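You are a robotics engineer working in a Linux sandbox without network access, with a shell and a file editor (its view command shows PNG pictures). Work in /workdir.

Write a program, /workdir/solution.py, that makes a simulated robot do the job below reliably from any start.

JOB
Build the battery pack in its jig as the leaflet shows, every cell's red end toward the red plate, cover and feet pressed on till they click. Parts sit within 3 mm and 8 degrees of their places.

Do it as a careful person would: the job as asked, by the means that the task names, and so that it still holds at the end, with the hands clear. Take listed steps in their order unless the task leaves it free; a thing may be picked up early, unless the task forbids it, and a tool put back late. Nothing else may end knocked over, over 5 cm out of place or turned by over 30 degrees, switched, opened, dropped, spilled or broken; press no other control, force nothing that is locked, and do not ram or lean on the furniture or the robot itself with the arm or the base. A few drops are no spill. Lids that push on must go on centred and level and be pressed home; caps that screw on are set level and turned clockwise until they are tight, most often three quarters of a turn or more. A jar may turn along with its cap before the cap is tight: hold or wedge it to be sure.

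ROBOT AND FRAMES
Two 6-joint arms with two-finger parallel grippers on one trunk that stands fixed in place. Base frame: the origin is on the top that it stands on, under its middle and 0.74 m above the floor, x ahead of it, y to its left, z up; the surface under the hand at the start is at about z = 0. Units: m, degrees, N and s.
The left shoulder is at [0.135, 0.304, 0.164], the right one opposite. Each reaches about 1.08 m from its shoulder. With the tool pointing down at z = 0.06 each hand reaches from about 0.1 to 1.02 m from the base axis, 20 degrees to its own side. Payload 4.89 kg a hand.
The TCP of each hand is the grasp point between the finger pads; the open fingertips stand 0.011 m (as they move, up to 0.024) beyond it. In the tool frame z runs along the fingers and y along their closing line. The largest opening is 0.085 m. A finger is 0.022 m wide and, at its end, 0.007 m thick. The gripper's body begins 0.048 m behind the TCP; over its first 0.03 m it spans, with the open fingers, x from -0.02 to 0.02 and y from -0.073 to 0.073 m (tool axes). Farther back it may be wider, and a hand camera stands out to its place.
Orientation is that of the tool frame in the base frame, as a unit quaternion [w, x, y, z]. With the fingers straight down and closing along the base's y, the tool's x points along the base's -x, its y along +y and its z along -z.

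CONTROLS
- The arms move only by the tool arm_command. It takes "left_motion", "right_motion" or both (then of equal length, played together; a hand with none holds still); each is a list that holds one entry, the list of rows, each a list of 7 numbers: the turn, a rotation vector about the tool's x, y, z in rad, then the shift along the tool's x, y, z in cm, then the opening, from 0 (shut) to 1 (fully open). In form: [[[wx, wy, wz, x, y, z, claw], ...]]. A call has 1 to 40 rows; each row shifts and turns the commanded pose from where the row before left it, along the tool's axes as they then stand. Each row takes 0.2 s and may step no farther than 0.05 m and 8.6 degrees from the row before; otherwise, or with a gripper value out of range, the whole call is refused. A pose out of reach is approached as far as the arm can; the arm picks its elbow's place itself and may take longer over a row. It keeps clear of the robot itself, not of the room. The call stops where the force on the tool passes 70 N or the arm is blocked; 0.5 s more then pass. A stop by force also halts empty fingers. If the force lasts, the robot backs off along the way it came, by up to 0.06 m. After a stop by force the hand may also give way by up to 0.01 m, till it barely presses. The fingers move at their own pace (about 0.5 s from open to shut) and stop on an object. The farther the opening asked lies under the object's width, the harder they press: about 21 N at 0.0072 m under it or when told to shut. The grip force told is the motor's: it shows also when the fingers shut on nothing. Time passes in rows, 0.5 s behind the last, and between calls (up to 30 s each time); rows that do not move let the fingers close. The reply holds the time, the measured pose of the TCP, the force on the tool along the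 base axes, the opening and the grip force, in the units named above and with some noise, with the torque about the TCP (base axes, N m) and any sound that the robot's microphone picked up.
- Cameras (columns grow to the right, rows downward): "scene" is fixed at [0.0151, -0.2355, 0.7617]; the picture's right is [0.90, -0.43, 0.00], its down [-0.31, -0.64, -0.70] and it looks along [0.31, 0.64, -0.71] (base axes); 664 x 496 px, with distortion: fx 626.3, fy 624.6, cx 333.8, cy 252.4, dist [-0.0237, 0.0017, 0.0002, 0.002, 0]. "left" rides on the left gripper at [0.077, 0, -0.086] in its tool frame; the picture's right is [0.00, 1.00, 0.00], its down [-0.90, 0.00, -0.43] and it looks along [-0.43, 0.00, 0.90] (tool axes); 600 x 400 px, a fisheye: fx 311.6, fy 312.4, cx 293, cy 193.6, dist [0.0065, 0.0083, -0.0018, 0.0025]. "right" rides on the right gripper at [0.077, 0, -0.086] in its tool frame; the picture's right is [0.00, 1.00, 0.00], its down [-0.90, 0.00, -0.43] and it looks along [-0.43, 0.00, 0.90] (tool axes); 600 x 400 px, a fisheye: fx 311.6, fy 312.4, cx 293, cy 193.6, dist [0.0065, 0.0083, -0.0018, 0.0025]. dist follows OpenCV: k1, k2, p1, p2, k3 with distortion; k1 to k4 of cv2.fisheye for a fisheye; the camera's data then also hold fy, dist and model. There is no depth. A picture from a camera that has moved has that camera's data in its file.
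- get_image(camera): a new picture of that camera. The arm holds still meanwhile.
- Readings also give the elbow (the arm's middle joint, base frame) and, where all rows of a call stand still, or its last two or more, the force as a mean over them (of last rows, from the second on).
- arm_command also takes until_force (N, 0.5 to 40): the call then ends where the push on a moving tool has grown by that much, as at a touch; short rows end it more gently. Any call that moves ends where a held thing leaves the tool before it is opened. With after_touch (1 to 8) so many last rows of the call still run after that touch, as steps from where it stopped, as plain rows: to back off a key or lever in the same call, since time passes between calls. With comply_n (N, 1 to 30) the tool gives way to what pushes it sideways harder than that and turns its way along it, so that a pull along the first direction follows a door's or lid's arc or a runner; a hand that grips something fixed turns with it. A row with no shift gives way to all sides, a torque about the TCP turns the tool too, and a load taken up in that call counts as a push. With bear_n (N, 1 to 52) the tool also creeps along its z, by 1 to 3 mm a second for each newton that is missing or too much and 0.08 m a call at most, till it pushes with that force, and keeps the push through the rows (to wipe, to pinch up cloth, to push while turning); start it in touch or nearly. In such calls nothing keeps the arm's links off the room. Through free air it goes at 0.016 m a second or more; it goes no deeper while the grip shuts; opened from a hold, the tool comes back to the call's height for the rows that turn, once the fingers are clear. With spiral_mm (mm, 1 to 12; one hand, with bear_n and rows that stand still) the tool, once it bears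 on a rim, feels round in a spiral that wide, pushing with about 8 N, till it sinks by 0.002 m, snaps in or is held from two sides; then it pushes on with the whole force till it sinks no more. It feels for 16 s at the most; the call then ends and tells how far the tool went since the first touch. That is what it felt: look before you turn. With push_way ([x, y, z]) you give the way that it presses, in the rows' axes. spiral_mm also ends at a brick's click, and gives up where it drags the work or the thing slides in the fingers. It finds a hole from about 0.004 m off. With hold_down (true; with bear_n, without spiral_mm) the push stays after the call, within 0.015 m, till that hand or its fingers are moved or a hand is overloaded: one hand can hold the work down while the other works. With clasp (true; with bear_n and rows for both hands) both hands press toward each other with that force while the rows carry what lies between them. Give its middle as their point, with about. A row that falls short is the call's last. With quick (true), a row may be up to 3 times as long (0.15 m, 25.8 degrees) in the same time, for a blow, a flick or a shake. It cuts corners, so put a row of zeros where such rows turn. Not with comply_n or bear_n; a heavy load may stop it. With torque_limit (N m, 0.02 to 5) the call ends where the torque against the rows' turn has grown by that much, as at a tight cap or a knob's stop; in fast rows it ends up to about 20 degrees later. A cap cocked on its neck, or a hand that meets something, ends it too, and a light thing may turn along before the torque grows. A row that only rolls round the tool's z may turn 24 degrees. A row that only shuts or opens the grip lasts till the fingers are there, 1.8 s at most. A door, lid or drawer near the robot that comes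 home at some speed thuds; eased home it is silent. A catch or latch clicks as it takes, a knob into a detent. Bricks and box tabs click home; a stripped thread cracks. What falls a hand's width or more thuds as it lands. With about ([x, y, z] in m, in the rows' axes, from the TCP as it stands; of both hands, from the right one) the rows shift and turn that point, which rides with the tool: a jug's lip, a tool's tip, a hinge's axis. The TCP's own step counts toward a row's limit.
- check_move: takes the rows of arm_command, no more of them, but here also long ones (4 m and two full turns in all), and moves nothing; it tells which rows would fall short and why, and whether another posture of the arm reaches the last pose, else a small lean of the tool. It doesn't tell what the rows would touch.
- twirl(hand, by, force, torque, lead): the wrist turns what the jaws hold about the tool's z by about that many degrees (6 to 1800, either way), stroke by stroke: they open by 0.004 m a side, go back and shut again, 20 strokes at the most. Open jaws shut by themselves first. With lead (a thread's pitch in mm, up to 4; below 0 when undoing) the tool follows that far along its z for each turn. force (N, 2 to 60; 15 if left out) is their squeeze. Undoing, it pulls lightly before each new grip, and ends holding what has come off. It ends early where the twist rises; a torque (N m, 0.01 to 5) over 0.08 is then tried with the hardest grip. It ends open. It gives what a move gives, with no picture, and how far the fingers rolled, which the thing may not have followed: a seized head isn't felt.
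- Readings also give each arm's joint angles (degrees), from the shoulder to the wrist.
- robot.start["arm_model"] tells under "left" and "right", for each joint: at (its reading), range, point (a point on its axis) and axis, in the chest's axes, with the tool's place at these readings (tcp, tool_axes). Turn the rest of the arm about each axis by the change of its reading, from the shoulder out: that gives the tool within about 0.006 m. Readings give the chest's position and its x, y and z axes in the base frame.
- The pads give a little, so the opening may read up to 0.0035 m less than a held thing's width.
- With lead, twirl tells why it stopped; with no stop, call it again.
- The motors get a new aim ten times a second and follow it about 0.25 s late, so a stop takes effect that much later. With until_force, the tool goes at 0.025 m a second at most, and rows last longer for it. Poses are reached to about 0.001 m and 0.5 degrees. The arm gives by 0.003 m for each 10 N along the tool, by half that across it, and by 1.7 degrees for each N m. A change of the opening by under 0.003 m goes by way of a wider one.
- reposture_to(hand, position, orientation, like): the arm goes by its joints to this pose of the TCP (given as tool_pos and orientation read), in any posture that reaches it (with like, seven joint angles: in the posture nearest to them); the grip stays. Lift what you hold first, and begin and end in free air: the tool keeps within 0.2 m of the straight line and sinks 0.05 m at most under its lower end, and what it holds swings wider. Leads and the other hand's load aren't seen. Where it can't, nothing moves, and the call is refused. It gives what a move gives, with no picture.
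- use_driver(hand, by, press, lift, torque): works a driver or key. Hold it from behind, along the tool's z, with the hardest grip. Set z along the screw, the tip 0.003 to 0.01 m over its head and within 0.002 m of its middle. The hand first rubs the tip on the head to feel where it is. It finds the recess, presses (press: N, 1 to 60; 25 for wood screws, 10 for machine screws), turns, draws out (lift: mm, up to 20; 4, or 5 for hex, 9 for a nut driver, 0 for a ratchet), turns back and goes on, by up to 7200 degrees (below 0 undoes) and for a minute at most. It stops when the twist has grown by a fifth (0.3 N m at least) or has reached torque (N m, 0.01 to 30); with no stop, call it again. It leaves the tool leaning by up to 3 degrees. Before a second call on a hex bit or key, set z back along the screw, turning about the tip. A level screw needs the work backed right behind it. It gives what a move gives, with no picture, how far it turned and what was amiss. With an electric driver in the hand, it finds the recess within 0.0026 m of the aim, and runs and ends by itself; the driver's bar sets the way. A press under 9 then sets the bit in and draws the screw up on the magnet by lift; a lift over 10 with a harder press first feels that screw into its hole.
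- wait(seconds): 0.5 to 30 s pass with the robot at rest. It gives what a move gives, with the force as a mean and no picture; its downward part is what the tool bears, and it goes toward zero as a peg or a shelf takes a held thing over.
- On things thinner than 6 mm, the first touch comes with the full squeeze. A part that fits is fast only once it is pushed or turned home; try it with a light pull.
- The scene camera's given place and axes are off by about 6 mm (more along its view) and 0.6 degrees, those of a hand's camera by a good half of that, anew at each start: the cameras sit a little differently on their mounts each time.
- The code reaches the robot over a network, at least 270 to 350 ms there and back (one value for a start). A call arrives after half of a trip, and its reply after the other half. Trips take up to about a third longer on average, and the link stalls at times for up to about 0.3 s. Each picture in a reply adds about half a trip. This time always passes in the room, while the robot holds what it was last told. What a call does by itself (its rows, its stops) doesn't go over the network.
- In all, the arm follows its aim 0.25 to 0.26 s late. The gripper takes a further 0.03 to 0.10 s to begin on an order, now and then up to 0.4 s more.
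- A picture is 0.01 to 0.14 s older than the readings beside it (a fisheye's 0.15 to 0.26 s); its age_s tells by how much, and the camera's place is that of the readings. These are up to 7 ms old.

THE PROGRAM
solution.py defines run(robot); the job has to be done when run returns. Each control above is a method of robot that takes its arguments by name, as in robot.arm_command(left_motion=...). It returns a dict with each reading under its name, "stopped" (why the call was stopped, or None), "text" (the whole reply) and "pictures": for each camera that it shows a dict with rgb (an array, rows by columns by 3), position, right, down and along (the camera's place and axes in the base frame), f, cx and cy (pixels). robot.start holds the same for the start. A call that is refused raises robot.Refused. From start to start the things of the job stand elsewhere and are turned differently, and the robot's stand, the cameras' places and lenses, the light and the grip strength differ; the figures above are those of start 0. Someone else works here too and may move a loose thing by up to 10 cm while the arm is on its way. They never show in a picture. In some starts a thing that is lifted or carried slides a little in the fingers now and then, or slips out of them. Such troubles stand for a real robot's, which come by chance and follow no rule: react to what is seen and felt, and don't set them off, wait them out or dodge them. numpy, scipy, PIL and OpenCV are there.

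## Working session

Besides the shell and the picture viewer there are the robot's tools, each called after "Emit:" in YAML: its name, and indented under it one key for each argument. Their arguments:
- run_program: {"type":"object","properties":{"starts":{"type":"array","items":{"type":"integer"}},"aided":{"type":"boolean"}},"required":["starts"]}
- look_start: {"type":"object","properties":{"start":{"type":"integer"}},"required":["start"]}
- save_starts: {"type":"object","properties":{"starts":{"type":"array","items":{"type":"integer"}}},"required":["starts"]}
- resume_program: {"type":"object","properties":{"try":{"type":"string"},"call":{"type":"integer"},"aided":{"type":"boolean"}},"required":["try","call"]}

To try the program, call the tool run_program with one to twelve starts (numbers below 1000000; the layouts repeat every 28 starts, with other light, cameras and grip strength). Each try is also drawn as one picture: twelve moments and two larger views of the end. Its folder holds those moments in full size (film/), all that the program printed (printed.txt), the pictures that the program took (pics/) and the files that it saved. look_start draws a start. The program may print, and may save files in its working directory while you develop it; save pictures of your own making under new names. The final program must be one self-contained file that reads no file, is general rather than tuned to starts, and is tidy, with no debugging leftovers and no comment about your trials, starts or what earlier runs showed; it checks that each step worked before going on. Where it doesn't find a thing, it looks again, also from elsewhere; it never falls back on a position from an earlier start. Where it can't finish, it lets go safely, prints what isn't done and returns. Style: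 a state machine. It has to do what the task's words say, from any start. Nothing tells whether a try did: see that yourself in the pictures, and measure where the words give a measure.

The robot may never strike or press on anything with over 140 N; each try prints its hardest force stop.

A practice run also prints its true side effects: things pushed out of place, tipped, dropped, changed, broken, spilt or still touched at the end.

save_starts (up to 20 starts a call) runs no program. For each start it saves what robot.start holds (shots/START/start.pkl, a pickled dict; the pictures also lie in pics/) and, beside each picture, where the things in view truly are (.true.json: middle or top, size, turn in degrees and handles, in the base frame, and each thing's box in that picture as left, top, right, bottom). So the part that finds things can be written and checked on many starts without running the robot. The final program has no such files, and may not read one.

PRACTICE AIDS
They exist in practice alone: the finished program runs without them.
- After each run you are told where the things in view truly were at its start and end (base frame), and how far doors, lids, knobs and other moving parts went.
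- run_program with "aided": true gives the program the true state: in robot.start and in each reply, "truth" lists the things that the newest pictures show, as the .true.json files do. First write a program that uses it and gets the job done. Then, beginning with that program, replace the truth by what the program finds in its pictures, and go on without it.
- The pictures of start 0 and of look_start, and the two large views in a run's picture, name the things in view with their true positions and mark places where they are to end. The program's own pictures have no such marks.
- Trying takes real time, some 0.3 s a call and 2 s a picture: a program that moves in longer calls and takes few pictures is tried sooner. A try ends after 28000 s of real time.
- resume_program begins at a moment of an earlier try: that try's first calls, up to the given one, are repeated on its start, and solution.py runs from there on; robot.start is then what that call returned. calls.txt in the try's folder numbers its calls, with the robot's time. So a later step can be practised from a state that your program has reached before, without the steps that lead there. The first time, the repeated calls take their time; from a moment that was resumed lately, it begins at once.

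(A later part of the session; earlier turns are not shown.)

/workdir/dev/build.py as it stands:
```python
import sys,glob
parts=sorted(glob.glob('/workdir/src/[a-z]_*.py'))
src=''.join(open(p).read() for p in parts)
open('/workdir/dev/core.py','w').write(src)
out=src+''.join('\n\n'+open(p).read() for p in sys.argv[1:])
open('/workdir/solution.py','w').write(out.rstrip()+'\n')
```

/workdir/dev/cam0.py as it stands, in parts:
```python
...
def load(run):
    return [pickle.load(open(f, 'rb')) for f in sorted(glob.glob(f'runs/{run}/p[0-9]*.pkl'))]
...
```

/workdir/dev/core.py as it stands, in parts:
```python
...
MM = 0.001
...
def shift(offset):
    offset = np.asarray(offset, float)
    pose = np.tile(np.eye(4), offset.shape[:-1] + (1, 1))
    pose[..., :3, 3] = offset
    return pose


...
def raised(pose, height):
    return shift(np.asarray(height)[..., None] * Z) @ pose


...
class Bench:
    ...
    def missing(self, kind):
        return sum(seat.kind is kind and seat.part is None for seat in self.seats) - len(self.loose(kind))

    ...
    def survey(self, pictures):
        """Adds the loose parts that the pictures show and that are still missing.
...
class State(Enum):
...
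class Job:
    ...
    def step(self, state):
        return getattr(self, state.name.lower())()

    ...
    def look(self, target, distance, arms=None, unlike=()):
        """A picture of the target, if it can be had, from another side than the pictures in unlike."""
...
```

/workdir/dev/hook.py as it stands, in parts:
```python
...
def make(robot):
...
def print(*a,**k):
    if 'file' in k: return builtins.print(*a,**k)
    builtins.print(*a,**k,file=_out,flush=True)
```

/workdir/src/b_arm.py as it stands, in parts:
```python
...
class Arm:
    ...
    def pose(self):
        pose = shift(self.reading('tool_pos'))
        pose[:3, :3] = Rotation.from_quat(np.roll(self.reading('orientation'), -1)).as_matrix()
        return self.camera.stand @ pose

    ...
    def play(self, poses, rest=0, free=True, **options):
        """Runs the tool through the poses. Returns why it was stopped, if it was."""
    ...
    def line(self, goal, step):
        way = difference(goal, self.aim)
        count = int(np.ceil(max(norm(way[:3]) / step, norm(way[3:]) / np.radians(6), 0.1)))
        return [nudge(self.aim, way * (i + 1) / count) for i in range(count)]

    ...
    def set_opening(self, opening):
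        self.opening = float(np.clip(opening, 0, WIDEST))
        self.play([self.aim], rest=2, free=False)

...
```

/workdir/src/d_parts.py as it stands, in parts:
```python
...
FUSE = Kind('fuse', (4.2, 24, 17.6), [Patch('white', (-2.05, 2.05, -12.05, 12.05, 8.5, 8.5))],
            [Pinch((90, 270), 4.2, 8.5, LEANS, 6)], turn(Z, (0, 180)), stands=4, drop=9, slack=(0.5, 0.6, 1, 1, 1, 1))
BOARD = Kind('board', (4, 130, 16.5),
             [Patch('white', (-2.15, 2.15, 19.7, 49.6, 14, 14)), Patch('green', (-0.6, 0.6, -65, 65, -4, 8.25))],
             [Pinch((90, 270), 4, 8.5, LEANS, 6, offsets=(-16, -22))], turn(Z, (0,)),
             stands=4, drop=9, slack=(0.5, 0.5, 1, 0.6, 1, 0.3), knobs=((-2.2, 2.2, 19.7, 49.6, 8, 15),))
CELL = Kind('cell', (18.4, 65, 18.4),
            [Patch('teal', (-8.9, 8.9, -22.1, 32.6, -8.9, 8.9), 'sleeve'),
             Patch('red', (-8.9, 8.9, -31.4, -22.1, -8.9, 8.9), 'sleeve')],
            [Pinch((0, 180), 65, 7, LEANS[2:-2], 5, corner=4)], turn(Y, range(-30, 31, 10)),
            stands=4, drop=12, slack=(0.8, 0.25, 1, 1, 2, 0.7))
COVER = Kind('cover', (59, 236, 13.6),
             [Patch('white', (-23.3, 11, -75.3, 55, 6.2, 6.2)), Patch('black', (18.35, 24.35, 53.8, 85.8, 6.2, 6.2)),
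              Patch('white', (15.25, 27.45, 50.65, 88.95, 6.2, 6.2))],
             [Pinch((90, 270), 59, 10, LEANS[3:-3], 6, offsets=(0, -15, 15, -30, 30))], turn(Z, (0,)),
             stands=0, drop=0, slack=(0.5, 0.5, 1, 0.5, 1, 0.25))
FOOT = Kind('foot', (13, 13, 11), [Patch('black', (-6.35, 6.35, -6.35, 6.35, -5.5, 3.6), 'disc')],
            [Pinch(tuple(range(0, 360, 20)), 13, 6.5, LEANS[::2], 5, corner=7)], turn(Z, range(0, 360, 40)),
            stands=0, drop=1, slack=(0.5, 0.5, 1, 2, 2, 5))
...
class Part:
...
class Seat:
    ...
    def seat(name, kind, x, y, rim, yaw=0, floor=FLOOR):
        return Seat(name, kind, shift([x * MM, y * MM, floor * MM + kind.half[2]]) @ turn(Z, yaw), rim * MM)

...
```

```bash
cd /workdir; cut -c1-260 runs/015_start4/out.txt | head -100
```

```text
calibrated left 5 46 0.06 [ 1.4 -2.3 -1.9  4.9 -1.8 -1. ] [239.9 220.3   0.    0.    0.    1.9]
calibrated right 5 42 0.08 [ 2.5 -0.4 -2.  -3.4  2.9 -1.1] [239.2 220.2   0.    0.    0.    0.7]
cell [0.86 0.86 0.86 0.84 0.79 0.74 0.68 0.68 0.66 0.65 0.61 0.61]
cover [0.77 0.37]
red plate [0.8 0.3]
yellow plate [0.88]
blue plate [0.85 0.61]
board [0.67 0.47 0.29 0.28]
fuse [0.97 0.13 0.08 0.04 0.   0.   0.  ]
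black plate [0.65 0.25 0.14 0.06 0.05 0.04]
foot [0.85 0.83]
black plate right hover [ 0.9 -0.2 11.4] 1.0 0.66 [('black co', [0, 0, 0], 0, -5.0), ('contact ', [0, 0, -8], 0, -95.0)]
  w 0.0051 in hand [-3.1  0.4 -0.4  0.  37.4  7.4] 0.33 0.61 jig 7 [-0.2  0. ] [('black co', [1, 0, 0], 2, -90.0)]
  insert 4.0 [[0.1, 0.2, 4.6]] [0.1 0.2 4.6] clicks 0
  seated [ -0.7   2.6  -0.7 -26.4   3.4   8.7] 0.65 0.61 [('black co', [0, 0, 0], 0, -90.0)] []
red plate right hover [-0.8 -0.  15.3] 1.0 0.77 [('red cont', [1, -1, 0], 0, -5.0)]
  w 0.0052 in hand [  2.5  -0.1  -0.3  -0.6 -36.7  -3. ] 0.35 0.73 jig 7 [-0.2  0.1] [('red cont', [0, 0, 0], 1, -90.0)]
  insert 4.0 [[-0.1, 0.1, 4.8]] [-0.1  0.1  4.8] clicks 0
  seated [-0.5 -0.9  0.4 91.1 -5.2 14.1] 0.83 0.86 [('red cont', [0, -1, 0], 4, -90.0)] [('red', 4)]
yellow plate right hover [-0.6  0.7  4.9] 1.0 0.81 [('yellow c', [1, 0, 0], 0, -5.0)]
  w 0.0051 in hand [  2.4  -0.3  -0.4  -0.9 -33.1  -4.9] 0.35 0.72 jig 8 [-0.7 -0.1] [('yellow c', [0, 0, 1], 0, -90.0)]
  insert 0.5 [[0.6, 0.1, -0.1]] [ 0.6  0.1 -0.1] clicks 0
  seated [-0.3  0.2  0.2 51.  -2.8 -4.4] 0.84 0.94 [('yellow c', [0, 0, 0], 0, -90.0)] [('red', 4)]
blue plate right hover [-1.6 -0.3 18.3] 1.0 0.79 [('blue con', [1, 0, 0], 0, -5.0)]
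  w 0.0052 in hand [  1.9  -0.   -0.3  -0.6 -30.1  -1.5] 0.33 0.71 jig 8 [-0.7 -0. ] [('blue con', [0, 0, 1], 1, -90.0)]
  insert 0.5 [[0.2, -0.6, 0.4]] [ 0.2 -0.6  0.4] clicks 0
  seated [-0.3  0.3  0.4 -6.2 -1.2  0.1] 0.84 0.88 [('blue con', [0, 0, 0], 0, -90.0)] []
board right hover [-0.5 -0.3  3.2] 1.0 0.81 [('green pr', [0, 0, 4], 0, -86.0)]
  w 0.0042 in hand [  1.5   0.4   0.5  -0.2 -18.8   7.3] 0.17 0.97 jig 4 [-0.2 -0. ] [('green pr', [0, 0, 4], 1, -90.0)]
  insert 5.5 [[0.0, 0.1, 5.5]] [0.  0.1 5.5] clicks 0
  press [-0.4] clicks 0
  seated [ -0.1   1.4   0.9 -19.1  -9.5   4.7] 0.75 0.9 [('green pr', [0, 0, 3], 0, -90.0)] [('blu', 4)]
fuse right hover [ -1.7   1.1 -14.3] 1.0 0.98 [('white th', [0, 0, 0], 0, -96.0)]
  w 0.0036 in hand [-0.  0.  0.  0.  0. -0.] 0 0 jig 1 [-0. -0.] [('white th', [-1, 0, 0], 1, -90.0)]
  insert 4.5 [[0.3, -0.1, 4.7]] [ 0.3 -0.1  4.7] clicks 0
  press [-0.] clicks 0
  seated [-0.2  0.   0.1  6.3 -2.5  1.3] 1.0 1.0 [('white th', [0, -1, 1], 0, -90.0)] []
back cell 1 right hover [-0.4 -0.   3.4] 1.0 0.97 [('teal lit', [0, 0, 0], 0, -176.0)]
  w 0.0648 in hand [ 0.8 -0.2 -0.9  0.5 -0.1 -3.2] 0.76 0.97 jig 7 [-0.1 -0.4] [('teal lit', [1, 0, 0], 3, -90.0)]
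  insert 8.0 [[-0.5, -0.2, 8.6]] [-0.5 -0.2  8.6] clicks 0
  press [-0.5] clicks 0
  seated [  0.3   0.1  -0.1 -15.5  -0.2   7.3] 0.7 0.95 [('teal lit', [0, 0, 0], 5, -90.0)] []
back cell 2 right hover [-0.4  0.1  1.3] 1.0 0.88 [('teal lit', [1, 0, 0], 0, -176.0)]
  w 0.0651 in hand [ 0.7  0.2 -0.2  0.4 -0.  -0.4] 0.77 0.96 jig 7 [-0.7 -0.4] [('teal lit', [0, 0, 0], 0, -90.0)]
  insert 8.0 [[0.4, -0.2, 8.4]] [ 0.4 -0.2  8.4] clicks 0
  press [-0.3] clicks 0
  seated [ 0.4 -0.3 -0.9 -9.9  0.   5.8] 0.72 0.97 [('teal lit', [1, 0, 0], 3, -90.0)] []
back cell 3 right hover [-0.1 -0.4 -0.2] 1.0 0.96 [('teal lit', [0, 0, 0], 0, 4.0)]
  w 0.0649 in hand [ 0.8  0.3  0.2  1.6 -0.5 -4.1] 0.76 0.94 jig 6 [-0.8 -0.4] [('teal lit', [0, 0, 0], 0, -90.0)]
  insert 8.0 [[0.2, 0.3, 8.0]] [0.2 0.3 8.2] clicks 0
  press [ 3.7 -0.5] clicks 0
  seated [ 0.4 -0.4 -0.5 -8.2  0.1  2.3] 0.72 0.98 [('teal lit', [1, 0, 0], 7, -90.0)] []
front cell 1 right hover [-0.1  0.  -0. ] 1.0 0.97 [('teal lit', [0, 0, 0], 0, 4.0)]
  w 0.0646 in hand [ 1.2  0.3  0.5 -0.4 -0.1  0.9] 0.76 0.94 jig 3 [-0.5 -0.3] [('teal lit', [-1, 0, 0], 0, -90.0)]
  insert 8.0 [[-0.0, -0.1, 8.5]] [-0.  -0.1  8.5] clicks 0
  press [-0.5] clicks 0
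  seated [ -0.4  -0.2  -0.7 -16.3   0.   -4.5] 0.66 0.98 [('teal lit', [0, 0, 0], 7, -90.0)] []
front cell 2 right hover [-0.2 -0.1 -0.1] 1.0 0.96 [('teal lit', [1, 0, 0], 0, 4.0)]
  w 0.0653 in hand [ 1.4  0.3  0.2 -0.6 -0.1  3.7] 0.77 0.95 jig 3 [-0.7 -0.2] [('teal lit', [0, 0, 0], 2, -90.0)]
  insert 8.0 [[0.2, 0.1, 8.9]] [0.2 0.1 8.9] clicks 0
  press [-0.3] clicks 0
  seated [ -0.4  -0.1  -0.8 -16.1   0.1  -4.7] 0.66 0.97 [('teal lit', [0, 0, 0], 8, -90.0)] []
front cell 3 right hover [-0.  -0.2  6.4] 1.0 0.97 [('teal lit', [0, 0, 0], 0, 4.0)]
  w 0.0647 in hand [ 1.5  0.1  0.5  0.  -0.1  1.1] 0.76 0.87 jig 1 [-0. -0.] [('teal lit', [-1, 0, 0], 0, -90.0)]
  insert 8.0 [[0.0, 0.2, 8.9]] [0.  0.2 8.9] clicks 0
  press [ 3.4 -0.4] clicks 0
  seated [-0.9 -0.8 -0.8 -5.  -0.  -2.6] 0.66 0.98 [('teal lit', [0, 0, 0], 7, -90.0)] []
cover right hover [ 0.2  0.6 -5.2] 1.0 0.84 [('pack cov', [0, -1, 2], 0, -91.0)]
  w 0.0587 in hand [  1.3   0.6  -0.9   0.8 -10.   -2.4] 0.68 0.98 jig 0 [0. 0.] [('pack cov', [0, -1, 2], 0, -90.0)]
  insert 0.0 [[0.6, 1.1, -0.2]] [ 0.6  1.1 -0.2] clicks 1
  press [-0.1] clicks 1
  seated [-0.2 -0.4  0.6  5.6  2.4  1. ] 0.69 0.97 [('pack cov', [0, 0, 2], 0, -90.0)] []
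foot 1 right hover [ 0.3  0.1 -0.7] 1.0 0.96 [('pack foo', [1, -1, 0], 0, -79.0)]
  w 0.013 in hand [-0.2 -0.1 -0.1 -0.   3.5 -0. ] 0.44 0.56 jig 0 [0. 0.] [('pack foo', [1, 0, 1], 0, -104.0)]
  insert 0.0 [[-0.4, -0.2, -0.4]] [-0.4 -0.2 -0.4] clicks 2
  press [0.2] clicks 2
  seated [ 0.1  0.   0.3 -3.8 -7.7  0.4] 1.0 0.43 [('pack foo', [0, 0, 1], 0, -104.0)] []
foot 2 right hover [ 0.6 -0.5 -1.3] 1.0 0.99 [('pack foo', [0, 0, 0], 0, -114.0)]
  w 0.0129 in hand [ -0.1   0.1  -0.9  -0.  -30.7   0. ] 0.41 0.9 jig 0 [0. 0.] [('pack foo', [0, 0, 2], 1, -71.0)]
  insert 0.0 [[0.1, 0.2, -1.2]] [ 0.1  0.2 -1.2] clicks 3
  press [0.1] clicks 3
  seated [-0.4 -0.5  0.3 -9.1 -1.9 -0.1] 1.0 0.42 [('pack foo', [0, 0, 1], 0, -70.0)] []
```

```bash
cd /workdir; for s in 6 7; do grep -v hover runs/015_start$s/out.txt | sed -e 's/  */ /g' | cut -c1-150; done; for s in 3 5 12; do head -11 runs/015_start$s/out.txt | cut -c1-120; done
```

```text
calibrated left 5 39 0.1 [ 0.3 2.8 0. -4.7 -4. -2.3] [239.9 220. 0. 0. 0. 0.1]
calibrated right 5 45 0.1 [ 0.3 -4.9 0.3 -1.4 1. -0.1] [239.8 219.6 0. 0. 0. 0.9]
cell [0.85 0.83 0.82 0.81 0.81 0.79 0.67 0.66 0.66 0.65 0.64 0.63]
cover [0.75 0.44]
red plate [0.88]
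yellow plate [0.94]
blue plate [0.89]
board [0.72 0.51 0. ]
fuse [0.21 0.19 0.17 0.15 0.13 0.11 0. ]
black plate [0.6 0. ]
foot [0.93 0.92 0.18]
fuse [0.21 0.19 0.19 0.17 0.15 0.13 0.11]
fuse [0.96 0.21 0.19 0.19 0.17 0.13 0.11]
 w 0.005 in hand [ 0. 0.2 -0.5 -0.5 -22. 3.4] 0.4 0.56 jig 7 [-0.3 0. ] [('black co', [0, 0, 1], 1, -90.0)]
 insert 4.5 [[-1.4, 0.8, 5.2]] [-1.4 0.8 5.2] clicks 0
 seated [ 0.7 2.6 0.6 -13.8 -8.7 9.8] 0.71 0.66 [('black co', [0, 0, 0], 0, -89.0)] []
 w 0.0053 in hand [ 1.9 0.1 -0.4 0.5 -51.9 2.1] 0.38 0.65 jig 8 [-0.4 0.3] [('red cont', [0, 0, 0], 1, -90.0)]
 insert 4.5 [[-0.3, -0.2, 5.2]] [-0.3 -0.2 5.2] clicks 0
 seated [-0.2 -0.7 0.6 5.1 -2.3 6.4] 0.85 0.83 [('red cont', [0, 0, 0], 0, -90.0)] []
 w 0.0052 in hand [ 1.6 0. -0.5 0.1 -37.6 0.2] 0.4 0.67 jig 10 [-0.6 0.5] [('yellow c', [1, 0, 0], 1, -90.0)]
 insert 0.5 [[-1.2, -0.5, 1.2]] [-1.2 -0.5 1.2] clicks 0
 seated [-0.3 -0.8 0.5 2.4 -1.4 4.4] 0.85 0.81 [('yellow c', [0, -1, 0], 0, -90.0)] []
 w 0.0054 in hand [ 2.7 0. -0.2 0.9 -52.3 -0.5] 0.41 0.61 jig 9 [-1. -0.3] [('blue con', [0, 0, 0], 2, -90.0)]
 insert 0.5 [[-0.2, 0.4, 0.3]] [-0.2 0.4 0.3] clicks 0
 seated [ -0.4 -0.6 0.4 3.9 1.5 -14.3] 0.81 0.82 [('blue con', [0, 0, 0], 0, -90.0)] []
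 w 0.004 in hand [ 0.4 0.1 -0.1 0.5 -8.2 0.8] 0.28 0.94 jig 4 [-0.4 -0.7] [('green pr', [0, 0, 4], 0, -90.0)]
 insert 5.5 [[0.1, 0.4, 6.5]] [0.1 0.4 6.5] clicks 0
 press [-0.4] clicks 0
 seated [-0.2 0.2 0.3 6. 21.4 -6.9] 0.75 0.9 [('green pr', [0, 0, 3], 0, -90.0)] []
 w 0.0038 in hand [ 0. 0. 0. 0. 0. -0.] 0 0 jig 1 [-0. -0.] [('white th', [0, 1, 0], 1, -90.0)]
 insert 5.0 [[0.3, 0.3, 5.5]] [0.3 0.3 5.5] clicks 0
 press [-0.] clicks 0
 seated [-0.4 1. 0.6 -1.2 -4.5 2.1] 1.0 0.99 [('white th', [0, 2, 1], 0, -90.0)] []
 w 0.0652 in hand [ 0.8 0.2 -1.1 0.2 -0. -1.3] 0.76 0.97 jig 5 [-0.2 0.1] [('teal lit', [-1, 0, 0], 1, -90.0)]
 insert 8.0 [[0.0, -0.4, 8.8]] [-0.4 0.1 8.3] clicks 0
 press [-0.4] clicks 0
 seated [ 0.3 0.4 -0.5 -14.8 -0.3 11. ] 0.7 0.94 [('teal lit', [0, 1, 0], 7, -90.0)] [('blu', 5)]
 w 0.0654 in hand [ 0.4 -0.2 0. -2.1 -0.8 6.7] 0.76 0.95 jig 8 [-0.9 0.4] [('teal lit', [1, 0, 0], 2, -90.0)]
 insert 8.0 [[0.2, -0.3, 8.2]] [-0.2 -0. 8.2] clicks 0
 press [-0.4] clicks 0
 seated [ 0.2 -0.1 -0.7 -20.1 0.1 0.9] 0.71 0.96 [('teal lit', [0, 0, 0], 2, -89.0)] []
 w 0.0651 in hand [ 0.4 -0.2 -0.7 -0.7 -0. 0.9] 0.76 0.95 jig 6 [-0.4 0.4] [('teal lit', [1, 0, 0], 0, -90.0)]
 insert 8.0 [[-0.1, 0.5, 8.2]] [0.2 0.2 8.1] clicks 0
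 press [-0.5] clicks 0
 seated [ -0.6 -0.2 -0.4 -15. -0. -2.9] 0.7 0.97 [('teal lit', [0, 0, 0], 7, -90.0)] []
 w 0.0647 in hand [ 0.7 0.2 -1.5 0.3 0. 0.3] 0.75 0.97 jig 4 [-0. 0.2] [('teal lit', [0, 0, 0], 0, -90.0)]
 insert 8.0 [[-0.3, -0.5, 8.3]] [0.2 0.3 8.1] clicks 0
 press [-0.4] clicks 0
 seated [ -0.2 -0.4 -0.5 -18.1 -0.2 7.9] 0.69 0.94 [('teal lit', [0, 0, 0], 5, -90.0)] []
 w 0.0652 in hand [ 0.2 -0.3 0.3 -0.3 -0. 3.4] 0.77 0.9 jig 2 [-0. 0.] [('teal lit', [1, 0, -1], 1, -90.0)]
 insert 8.0 [[-0.3, 0.1, 9.2]] [-0.3 0.3 7.9] clicks 0
 press [3.6 3.6 3.5 3.6] clicks 0
 seated [ -0.1 0.3 -0.9 -18.1 -0. -2.9] 0.67 0.98 [('teal lit', [0, 1, 0], 7, -90.0)] [('yel', 7)]
 w 0.0648 in hand [-0.4 -0.2 -0.3 0.2 0.2 1.1] 0.76 0.86 jig 1 [-0. 0.] [('teal lit', [1, -1, 0], 0, -90.0)]
 insert 8.0 [[0.4, 0.4, 8.1]] [ 0.1 -0.1 7.4] clicks 0
 press [ 3.5 3.5 -0.4] clicks 0
 seated [ -0.8 0.1 -0.5 -18.3 -0.1 -1.2] 0.66 0.98 [('teal lit', [-1, 0, 0], 7, -90.0)] [('yel', 4), ('red', 4)]
 w 0.0583 in hand [ 0.8 0.1 -0.7 0.1 -5.2 -2.6] 1.0 0.98 jig 0 [0. 0.] [('pack cov', [1, 0, 2], 0, -90.0)]
 insert 0.0 [[-0.1, 0.4, -0.1]] [-0.1 0.4 -0.1] clicks 1
 press [-0.] clicks 1
 seated [-0.3 0.3 0.6 9.5 5. 2.6] 0.69 0.98 [('pack cov', [0, 0, 2], 0, -90.0)] [('red', 4)]
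 w 0.0135 in hand [-0.5 -0.1 -0.2 0. -1.5 0. ] 0.39 0.55 jig 0 [0. 0.] [('pack foo', [0, 1, 1], 4, -116.0)]
 insert 0.0 [[-0.2, 0.3, -1.0]] [-0.2 0.3 -1. ] clicks 2
 press [0.1] clicks 2
 seated [-0.4 -0.5 -0.1 -0.7 4.1 0.1] 0.85 0.36 [('pack foo', [0, 0, 1], 0, -117.0)] [('red', 4)]
 w 0.0132 in hand [ -1. 0.1 -0.6 -0.1 -11.1 0. ] 0.4 0.85 jig 0 [0. 0.] [('pack foo', [0, 1, 1], 3, -44.0)]
 insert 0.0 [[0.4, -0.4, -0.6]] [ 0.4 -0.4 -0.6] clicks 3
 press [-0.] clicks 3
 seated [ -0.6 -1.1 0.2 -11.8 0.6 1.1] 1.0 0.44 [('pack foo', [0, 0, 1], 0, -43.0)] [('red', 3)]
calibrated left 5 47 0.08 [ 1.5 -1.9 2.3 -4.8 3.4 -1.7] [240. 219.8 0. 0. 0. 0.4]
calibrated right 5 50 0.16 [-0. 3.6 1.7 -7.1 -3.6 -0.1] [239.2 220. 0. 0. 0. -1.1]
cell [0.86 0.84 0.82 0.81 0.79 0.79 0.66 0.65 0.64 0.63 0.61]
cover [0.85 0.5 ]
red plate [0.78 0.32]
yellow plate [0.93]
blue plate [0.92 0.48]
board [0.69 0.54 0.3 0.29]
fuse [0.97 0.13 0.11 0.1 0.08 0.02 0.02]
black plate [0.8 0.27 0.22 0.15 0.07 0. ]
foot [0.96 0.92]
 w 0.0054 in hand [-0.1 -0.2 -0.2 -0.1 -6.6 -2.5] 0.38 0.45 jig 8 [0.5 0.1] [('black co', [-1, 0, 0], 3, 90.0)]
 insert 4.5 [[1.0, 0.2, 4.9]] [1. 0.2 4.9] clicks 0
 seated [ -0.9 3.3 0.6 -19.5 9.2 -16.5] 0.69 0.68 [('black co', [0, 1, 0], 0, 90.0)] []
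 w 0.0053 in hand [ 2.5 -0.1 -0.3 -0.3 -24.6 -0.8] 0.42 0.83 jig 7 [-0.4 0.5] [('red cont', [0, 1, 0], 0, -90.0)]
 insert 4.0 [[0.2, -0.2, 3.5]] [ 0.2 -0.2 3.5] clicks 0
 seated [ 0.2 -0.7 0.7 71. -8.1 2.8] 0.82 0.91 [('red cont', [1, -1, 0], 0, -90.0)] [('bla', 7)]
 w 0.0052 in hand [ 1.7 -0.3 -0.7 -0. -43.8 -4.4] 0.38 0.76 jig 10 [ 0.3 -0.3] [('yellow c', [-1, 1, 1], 2, 90.0)]
 insert 0.5 [[0.5, 0.4, 0.1]] [0.5 0.4 0.1] clicks 0
 seated [ 0.3 0.2 0.4 -11. -0.2 -4.4] 0.87 0.78 [('yellow c', [0, 1, 0], 0, 90.0)] [('bla', 8)]
 w 0.0051 in hand [ 1.9 -0. -0.6 0.1 -39.9 -0.4] 0.39 0.84 jig 8 [-0.6 0.2] [('blue con', [0, 0, 1], 2, -90.0)]
 insert 0.5 [[-0.8, 1.4, 10.4], [-0.5, -1.1, 0.7]] [-0.5 -1.1 0.7] clicks 0
 seated [-0.4 -0.6 0.4 9.8 -0.6 -8. ] 0.86 0.86 [('blue con', [0, 0, 0], 0, -90.0)] [('bla', 8)]
 w 0.004 in hand [ 1.3 0.5 -0.1 0.9 -21. 8.2] 0.22 0.86 jig 6 [-0.1 -0.4] [('green pr', [-1, 0, 3], 1, -90.0)]
 insert 5.5 [[-0.1, -1.1, 10.0], [-0.2, 0.3, 8.3], [1.7, 1.1, 5.2]] [1.7 1.1 5.2] clicks 0
 press [-0.4] clicks 0
 seated [ 0.4 -0.3 0.4 3.6 24. -4.1] 0.77 0.89 [('green pr', [1, 0, 3], 0, -90.0)] [('bla', 8)]
 w 0.004 in hand [-0. 0. 0. -0. -0. 0.] 0 0 jig 1 [ 0. -0.] [('white th', [0, 1, 0], 1, -90.0)]
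 insert 5.5 [[1.4, 1.2, 5.4]] [1.4 1.2 5.4] clicks 0
 press [0.2] clicks 0
 seated [ 0.6 0.9 0.7 2.1 5.7 -8.3] 1.0 0.99 [('white th', [1, 2, 1], 0, -90.0)] [('bla', 8)]
 w 0.0648 in hand [ 0.3 0.4 0.4 1.3 -0.1 -1.7] 0.76 0.94 jig 8 [0.2 0.8] [('teal lit', [0, 0, 0], 0, -90.0)]
 insert 8.0 [[-0.1, 0.1, 9.3]] [0.1 0.1 8.2] clicks 0
 press [-0.5] clicks 0
 seated [ 0.1 0.1 -0.6 -19.5 -0. -4.8] 0.72 0.96 [('teal lit', [1, 1, 0], 7, -90.0)] []
 w 0.0652 in hand [-0.2 -0.2 0.2 -0.6 -0.1 1.5] 0.76 0.96 jig 6 [0.7 0.4] [('teal lit', [-1, 1, 0], 0, -90.0)]
 insert 8.0 [[-0.1, 0.7, 8.2]] [ 0.3 -0.1 7. ] clicks 0
 press [-0.3] clicks 0
 seated [ 0.1 -0.1 -1. -17.9 -0.3 5.9] 0.69 0.94 [('teal lit', [1, 0, 0], 6, -90.0)] []
 w 0.0648 in hand [ 1.1 0.2 1.1 -0.4 -0.1 5.5] 0.77 0.94 jig 6 [0.1 0.5] [('teal lit', [0, 1, -1], 1, -90.0)]
 insert 8.0 [[0.5, 1.9, 8.5]] [-0.3 0.2 7.7] clicks 0
 press [-0.6] clicks 0
 seated [ 0.5 0.2 -0.5 -16. -0. -3.3] 0.72 0.98 [('teal lit', [1, 0, 0], 7, -90.0)] [('yel', 6)]
 w 0.0649 in hand [1.1 0.3 0.7 1.2 0.1 0.3] 0.77 0.89 jig 4 [0.1 0.5] [('teal lit', [0, 1, -1], 0, -90.0)]
 insert 8.0 [[0.9, -0.3, 8.4]] [-0.5 0.2 8.7] clicks 0
 press [-0.4] clicks 0
 seated [ -0.5 0.3 -0.6 -15.9 -0. -5.5] 0.68 0.96 [('teal lit', [1, 0, 0], 7, -90.0)] [('yel', 6)]
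 w 0.0648 in hand [ 0.8 0.2 1. 1.1 -0.3 -3.6] 0.76 0.9 jig 4 [-0. 0.5] [('teal lit', [0, 0, 0], 0, -90.0)]
 insert 8.0 [[-1.3, -0.1, 8.5]] [-0.4 -0.3 8. ] clicks 0
 press [-0.5] clicks 0
 seated [ 0.3 0.2 -0.9 -24.8 0. -14.5] 0.56 0.96 [('teal lit', [1, 1, 0], 7, -90.0)] [('yel', 6)]
 w 0.065 in hand [ 1. 0.4 0.8 0.5 -0.1 -0.2] 0.76 0.93 jig 2 [0. 0.] [('teal lit', [-1, 0, 0], 0, -90.0)]
 insert 8.0 [[1.0, 0.3, 8.8]] [-0.3 -0.3 8. ] clicks 0
 press [ 3.5 3.4 -0.5] clicks 0
 seated [ -0.2 0.4 -0.3 -16.9 -0. -9.4] 0.56 0.97 [('teal lit', [1, 1, 0], 7, -90.0)] [('red', 4)]
 w 0.0585 in hand [ 0.8 0.6 -0.5 0.5 -5.6 -0.6] 0.47 0.99 jig 0 [0. 0.] [('pack cov', [0, 0, 2], 0, -90.0)]
 insert 0.0 [[0.4, 0.9, -0.1]] [ 0.4 0.9 -0.1] clicks 1
 press [0.1] clicks 1
 seated [ 0. 0.3 0.4 6.2 12.6 1.5] 0.68 0.99 [('pack cov', [0, 0, 2], 0, -90.0)] []
 w 0.0128 in hand [-0.7 0.1 -0.3 -0. -3.6 0. ] 0.38 0.62 jig 0 [0. 0.] [('pack foo', [1, 0, 2], 0, -86.0)]
 insert 0.0 [[-0.0, -0.7, -1.2]] [-0. -0.7 -1.2] clicks 2
 press [-0.] clicks 2
 seated [-0.2 -0.9 0. -2.7 4.2 0.1] 1.0 0.39 [('pack foo', [0, 0, 1], 0, -85.0)] []
 w 0.0127 in hand [ 0.5 0.2 -0.8 -0.1 -46.1 0.1] 0.42 0.95 jig 0 [0. 0.] [('pack foo', [0, 0, 2], 1, -148.0)]
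 insert 0.0 [[-0.0, -0.1, -0.9]] [-0. -0.1 -0.9] clicks 3
 press [0.1] clicks 3
 seated [-0.4 -1. 0. 0.1 4.4 0.9] 1.0 0.35 [('pack foo', [0, 0, 1], 0, -148.0)] []
calibrated left 5 46 0.12 [ 0.2 -0.5 -5.1  2.4  1.7  4. ] [239.9 220.2   0.    0.    0.   -1.6]
calibrated right 5 47 0.17 [-0.2  0.9 -0.6 -5.9 -0.5  4.9] [239.8 219.6   0.    0.    0.    1.5]
cell [0.84 0.83 0.81 0.81 0.8  0.77 0.67 0.64 0.63 0.62 0.62 0.58]
cover [0.]
red plate [0.79]
yellow plate [0.92]
blue plate [0.87]
board [0.71 0.53 0.32 0.31 0.16 0.01 0.01]
fuse [0.93 0.42 0.31 0.29 0.08 0.03 0.  ]
black plate [0.68 0.22 0.22 0.13 0.09 0.05 0.  ]
foot [0.93 0.84 0.21 0.19]
calibrated left 5 42 0.14 [-1.1 -1.5  6.7  6.  -2.9  0.7] [240.2 220.1   0.    0.    0.   -2.5]
calibrated right 5 50 0.14 [ 0.5 -0.7 -0.9 -7.8 -2.5 -4.5] [239.8 220.7   0.    0.    0.    0.1]
cell [0.84 0.83 0.82 0.82 0.81 0.77 0.67 0.67 0.67 0.66 0.62 0.61]
cover [0.]
red plate [0.78]
yellow plate [0.81]
blue plate [0.84]
board [0.78 0.53 0.21 0.21 0.06 0.05]
fuse [0.88 0.17 0.15 0.15 0.12 0.08 0.  ]
black plate [0.67 0.24 0.16 0.16 0.06 0.06 0.  ]
foot [0.96 0.93 0.19]
calibrated left 5 37 0.1 [-1.7 -2.8 -0.2  1.4 -1.  -1.5] [239.8 419.9   0.    0.    0.    1.9]
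calibrated right 5 47 0.13 [-4.7 -1.5  2.5  0.2  9.5 -0.5] [240.4 420.3   0.    0.    0.   -2.1]
cell [0.83 0.83 0.82 0.82 0.79 0.77 0.67 0.65 0.65 0.64 0.62 0.6 ]
cover [0. 0.]
red plate [0.81]
yellow plate [0.86]
blue plate [0.81 0.24]
board [0.68 0.51]
fuse [0.46 0.37 0.26 0.13 0.13 0.11 0.09]
black plate [0.71 0.31 0.3  0.3  0.29 0.26 0.18]
foot [0.75 0.53 0.29]
```

```bash
cd /workdir; ls runs/015_start4 runs/015_start4/film | head -40; ls shots/0/pics; python3 -c "
import json
for t in json.load(open('shots/0/pics/000_left.true.json'))['things']: print({k:v for k,v in t.items() if k not in('box',)})
" | cut -c1-230
```

```text
runs/015_start4:
calls.txt
film
film.png
log.txt
out.txt
pics
pk
printed.txt
snap
solution.py
start.pkl

runs/015_start4/film:
00_0s.png
01_35s.png
02_68s.png
03_96s.png
04_155s.png
05_198s.png
06_247s.png
07_309s.png
08_384s.png
09_453s.png
10_564s.png
11_701s.png
000_left.json
000_left.png
000_left.true.json
000_right.json
000_right.png
000_right.true.json
000_scene.json
000_scene.png
000_scene.true.json
{'name': 'black contact plate', 'centre': [0.273, 0.422, 0.013], 'size': [0.005, 0.04, 0.018], 'yaw': -6.0, 'tilt': 0, 'foot_top_z': [0.004, 0.023]}
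{'name': 'blue contact plate', 'centre': [0.194, 0.43, 0.013], 'size': [0.005, 0.04, 0.018], 'yaw': -6.0, 'tilt': 0, 'foot_top_z': [0.004, 0.023]}
{'name': 'yellow contact plate', 'centre': [0.313, 0.418, 0.013], 'size': [0.005, 0.04, 0.018], 'yaw': -6.0, 'tilt': 0, 'foot_top_z': [0.004, 0.023]}
{'name': 'red contact plate', 'centre': [0.233, 0.426, 0.013], 'size': [0.005, 0.04, 0.018], 'yaw': -6.0, 'tilt': 0, 'foot_top_z': [0.004, 0.023]}
{'name': 'green protection board', 'centre': [0.391, 0.225, 0.016], 'size': [0.13, 0.004, 0.023], 'yaw': -85.0, 'tilt': 0, 'foot_top_z': [0.004, 0.027]}
{'name': 'white thermal fuse', 'centre': [0.353, 0.414, 0.013], 'size': [0.024, 0.004, 0.018], 'yaw': -96.0, 'tilt': 0, 'foot_top_z': [0.004, 0.022]}
{'name': 'teal lithium cell', 'centre': [0.324, 0.317, 0.013], 'size': [0.065, 0.018, 0.018], 'yaw': 5.0, 'tilt': 0, 'foot_top_z': [0.004, 0.023]}
{'name': 'teal lithium cell', 'centre': [0.327, 0.278, 0.013], 'size': [0.065, 0.018, 0.018], 'yaw': 5.0, 'tilt': 0, 'foot_top_z': [0.004, 0.023]}
{'name': 'teal lithium cell', 'centre': [0.331, 0.239, 0.013], 'size': [0.065, 0.018, 0.018], 'yaw': -175.0, 'tilt': 0, 'foot_top_z': [0.004, 0.023]}
{'name': 'teal lithium cell', 'centre': [0.334, 0.2, 0.013], 'size': [0.065, 0.018, 0.018], 'yaw': 5.0, 'tilt': 0, 'foot_top_z': [0.004, 0.023]}
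{'name': 'teal lithium cell', 'centre': [0.338, 0.161, 0.013], 'size': [0.065, 0.018, 0.018], 'yaw': -175.0, 'tilt': 0, 'foot_top_z': [0.004, 0.023]}
{'name': 'teal lithium cell', 'centre': [0.341, 0.123, 0.013], 'size': [0.065, 0.018, 0.018], 'yaw': 5.0, 'tilt': 0, 'foot_top_z': [0.004, 0.023]}
{'name': 'pack cover', 'centre': [0.472, 0.194, 0.009], 'size': [0.236, 0.059, 0.017], 'yaw': -86.0, 'tilt': 0, 'foot_top_z': [0.0, 0.017]}
{'name': 'pack foot', 'centre': [0.497, 0.338, 0.006], 'size': [0.013, 0.013, 0.011], 'yaw': -93.0, 'tilt': 0, 'foot_top_z': [0.0, 0.011]}
{'name': 'pack foot', 'centre': [0.395, 0.528, 0.006], 'size': [0.013, 0.013, 0.011], 'yaw': -101.0, 'tilt': 0, 'foot_top_z': [0.0, 0.011]}
{'name': 'battery leaflet', 'centre': [0.622, 0.255, 0.133], 'size': [0.42, 0.193, 0.265], 'yaw': -90.0, 'tilt': 0, 'foot_top_z': [0.0, 0.265]}
```

View /workdir/shots/0/pics/000_left.png

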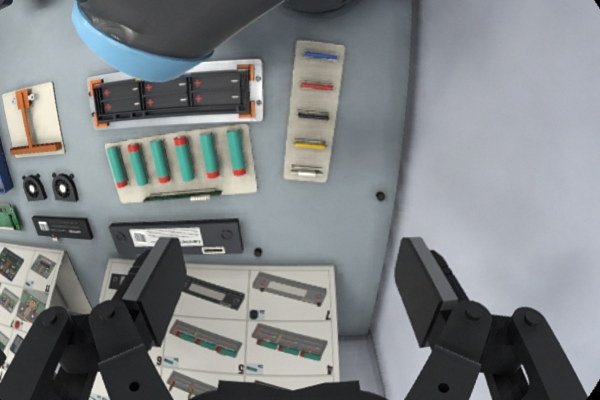

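View /workdir/runs/015_start4/film.png

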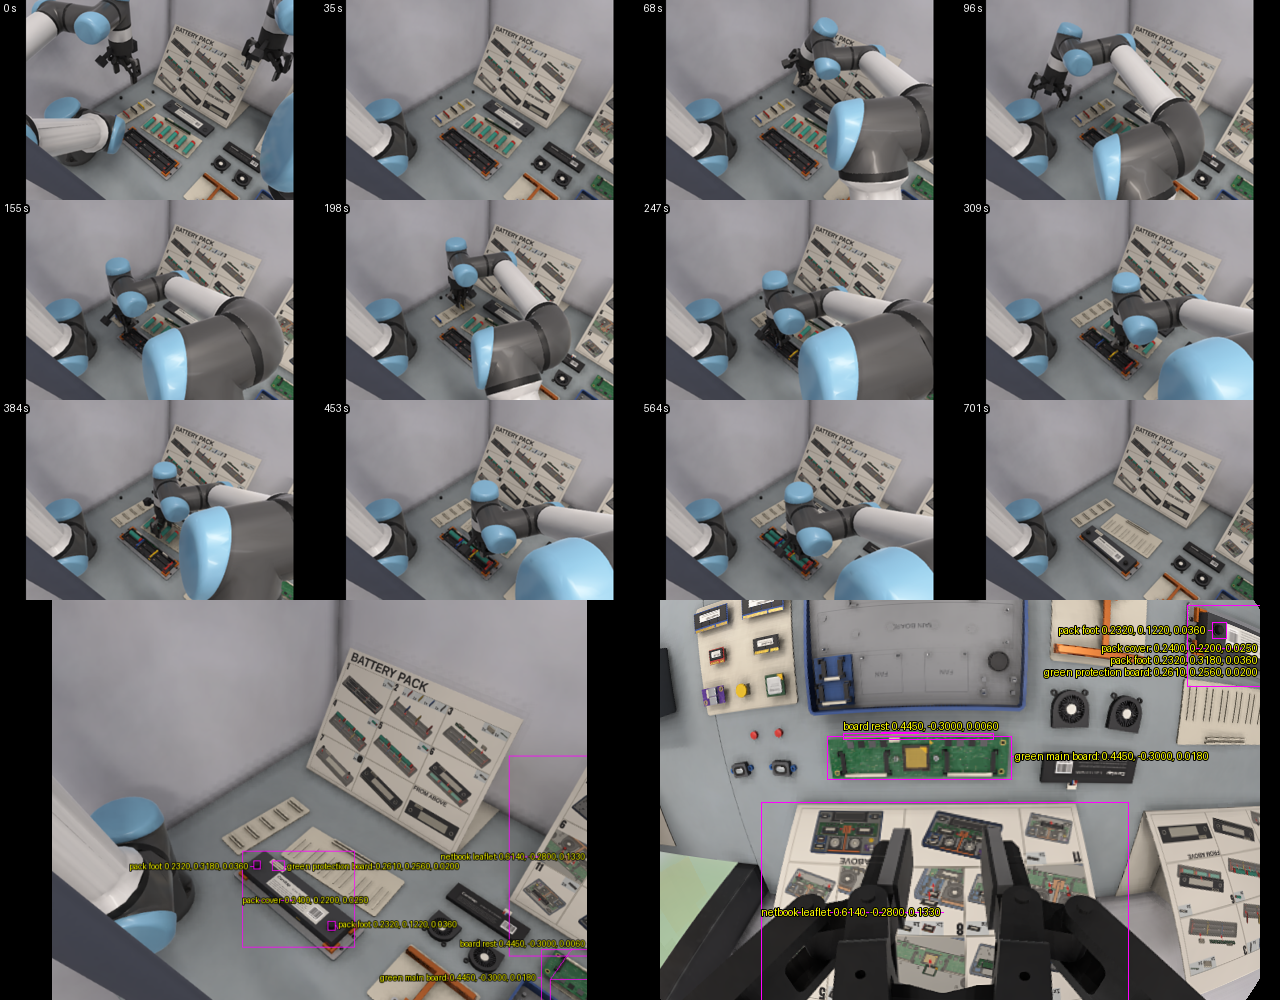

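```bash
cd /workdir; grep -n -B6 -A2 "left the tool" runs/015_start3/log.txt runs/015_start5/log.txt | cut -d: -f2- | cut -c1-330; tail -22 runs/015_start12/log.txt | cut -c1-250 | head -12
```

```text
 3} t 228.0 pos [0.2649, 0.4314, 0.079] F [-0.1, -0.3, -0.5] None T [0.01, 0.03, 0.01] w 0.0052 23.7 None []
runs/015_start3/log.txt-122-== 98 CARRY blue plate
 12} t 231.2 pos [0.2354, 0.2567, 0.0793] F [-0.1, 0.2, 0.6] [-0.28, -0.15, -0.25] T [0.0, 0.03, -0.02] w 0.0052 23.7 None []
 'right'} 
runs/015_start3/log.txt-125-== 100 INSERT blue plate
 5} t 233.6 pos [0.2355, 0.2566, 0.0572] F [-0.1, 0.6, -1.1] [0.31, -0.31, -0.04] T [0.01, -0.03, -0.02] w 0.0 20.9 None []
127:102 arm_command {'right_motion': 2} t 234.6 pos [0.2355, 0.2566, 0.0572] F [-0.5, -0.4, -0.5] None T [-0.01, -0.01, -0.02] w 0.0 21.5 stopped in row 1 (right hand): the held thing left the tool; the commanded pose is now the measured one ['stopped in row 1 (right hand): the held thing left the tool; the commanded pose is now
 'right'} 
--
 'right'} 
runs/015_start5/log.txt-330-== 259 GRASP front cell 2
 4} t 543.7 pos [0.3377, 0.2185, 0.0492] F [0.6, 0.0, -0.2] None T [0.0, 0.02, 0.0] w 0.0753 0.0 None []
 4, 'until_force': 6} t 545.4 pos [0.3377, 0.219, 0.0335] F [0.0, -0.1, -0.3] None T [-0.02, 0.02, -0.02] w 0.0753 0.1 None []
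 3} t 547.1 pos [0.3377, 0.219, 0.0339] F [-0.4, 0.2, 0.6] [-0.05, -0.13, 0.34] T [0.02, -0.02, 0.03] w 0.0648 35.7 None []
 4} t 548.8 pos [0.3377, 0.2189, 0.0457] F [-0.8, -0.2, 0.5] None T [0.02, 0.01, 0.02] w 0.0542 0.0 None []
335:264 arm_command {'right_motion': 3} t 550.0 pos [0.3378, 0.219, 0.0502] F [0.0, -0.1, 1.3] None T [-0.03, 0.01, 0.0] w 0.0 28.6 stopped in row 2 (right hand): the held thing left the tool; the commanded pose is now the measured one ['stopped in row 2 (right hand): the held thing left the tool; the commanded pose is now the m
 'right'} 
== 120 APPROACH blue plate
121 arm_command {'left_motion': 17} t 329.6 pos [0.1951, 0.6687, 0.0764] F [-0.6, -0.2, 0.0] [-0.21, 0.56, -0.17] T [0.02, 0.01, 0.0] w 0.0179 0.1 None []
122 get_image {'camera': 'left'} 
== 122 GRASP blue plate
123 arm_command {'left_motion': 4} t 331.6 pos [0.1944, 0.6732, 0.0532] F [0.3, 0.2, 0.2] None T [-0.03, 0.0, -0.02] w 0.0179 0.2 None []
124 arm_command {'left_motion': 4, 'until_force': 6} t 332.9 pos [0.1945, 0.6738, 0.049] F [0.3, 0.1, -0.1] None T [-0.01, -0.02, 0.03] w 0.0179 0.0 None []
125 arm_command {'left_motion': 2} t 334.1 pos [0.1945, 0.6738, 0.0491] F [-0.2, 0.7, 0.4] None T [-0.02, 0.02, 0.03] w 0.0179 0.0 None []
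126 arm_command {'left_motion': 2} t 335.1 pos [0.1945, 0.6738, 0.0491] F [-0.5, -0.3, -0.5] None T [0.01, -0.03, -0.01] w 0.0179 0.1 None []
127 arm_command {'left_motion': 2} t 336.3 pos [0.1955, 0.676, 0.0459] F [-0.4, -0.3, 0.6] None T [0.0, 0.02, 0.01] w 0.0179 0.1 None []
128 arm_command {'left_motion': 2} t 337.5 pos [0.1955, 0.6759, 0.0459] F [-0.2, 0.6, 1.0] None T [0.0, -0.02, 0.0] w 0.0179 0.0 None []
129 arm_command {'left_motion': 2} t 338.7 pos [0.1955, 0.6759, 0.0458] F [0.3, -0.8, 0.8] None T [0.02, -0.03, 0.0] w 0.0179 0.1 None []
130 arm_command {'left_motion': 2} t 339.9 pos [0.1955, 0.6759, 0.0459] F [0.3, 0.5, -0.5] None T [-0.01, 0.01, 0.0] w 0.0179 0.0 None []
```

```bash
cd /workdir; cat > dev/x.py <<'EOF'
def run(robot):
    job,state=make(robot); n=0
    while state is not State.DONE:
        try: state=job.step(state)
        except Exception as e:
            n+=1; t=job.transfer; arm=job.arm
            builtins.print('TROUBLE',state.name,job.seat.name,job.link.robot.n,repr(e)[:90],arm.pose[:3,3].round(3)); print('TROUBLE',traceback.format_exc()[-400:])
            if n>4: return
            if state is State.PLAN:
                job.seat.part=Part(job.seat.kind,shift([0,0,-1])); continue
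            where=arm.pose[:3,3]*(1,1,0)
            arm.aim=arm.pose; arm.set_opening((t.pinch.width+6)*MM); arm.load=None
            arm.play(arm.line(raised(arm.aim,0.035),0.007),2)
            pics=[]
            for d in (0.18,0.2,0.22): pics+=job.look(where,d,unlike=pics)
            key={CELL:'cell',COVER:'cover',FOOT:'foot',BOARD:'protection',FUSE:'thermal'}.get(t.part.kind,t.part.kind.name.split()[0]+' contact')
            builtins.print('  was',t.part.pose[:3,3].round(3),[(x['centre'],x['yaw'],x['tilt']) for x in job.link.robot.truth if key in x['name']])
            job.bench.parts.remove(t.part)
            job.bench.survey(pics)
            if job.bench.missing(t.part.kind):
                builtins.print('  skipped'); job.seat.part=Part(job.seat.kind,shift([0,0,-1]))
            state=State.PLAN
EOF
python3 dev/build.py dev/hook.py dev/x.py
```

```text
(no output)
```

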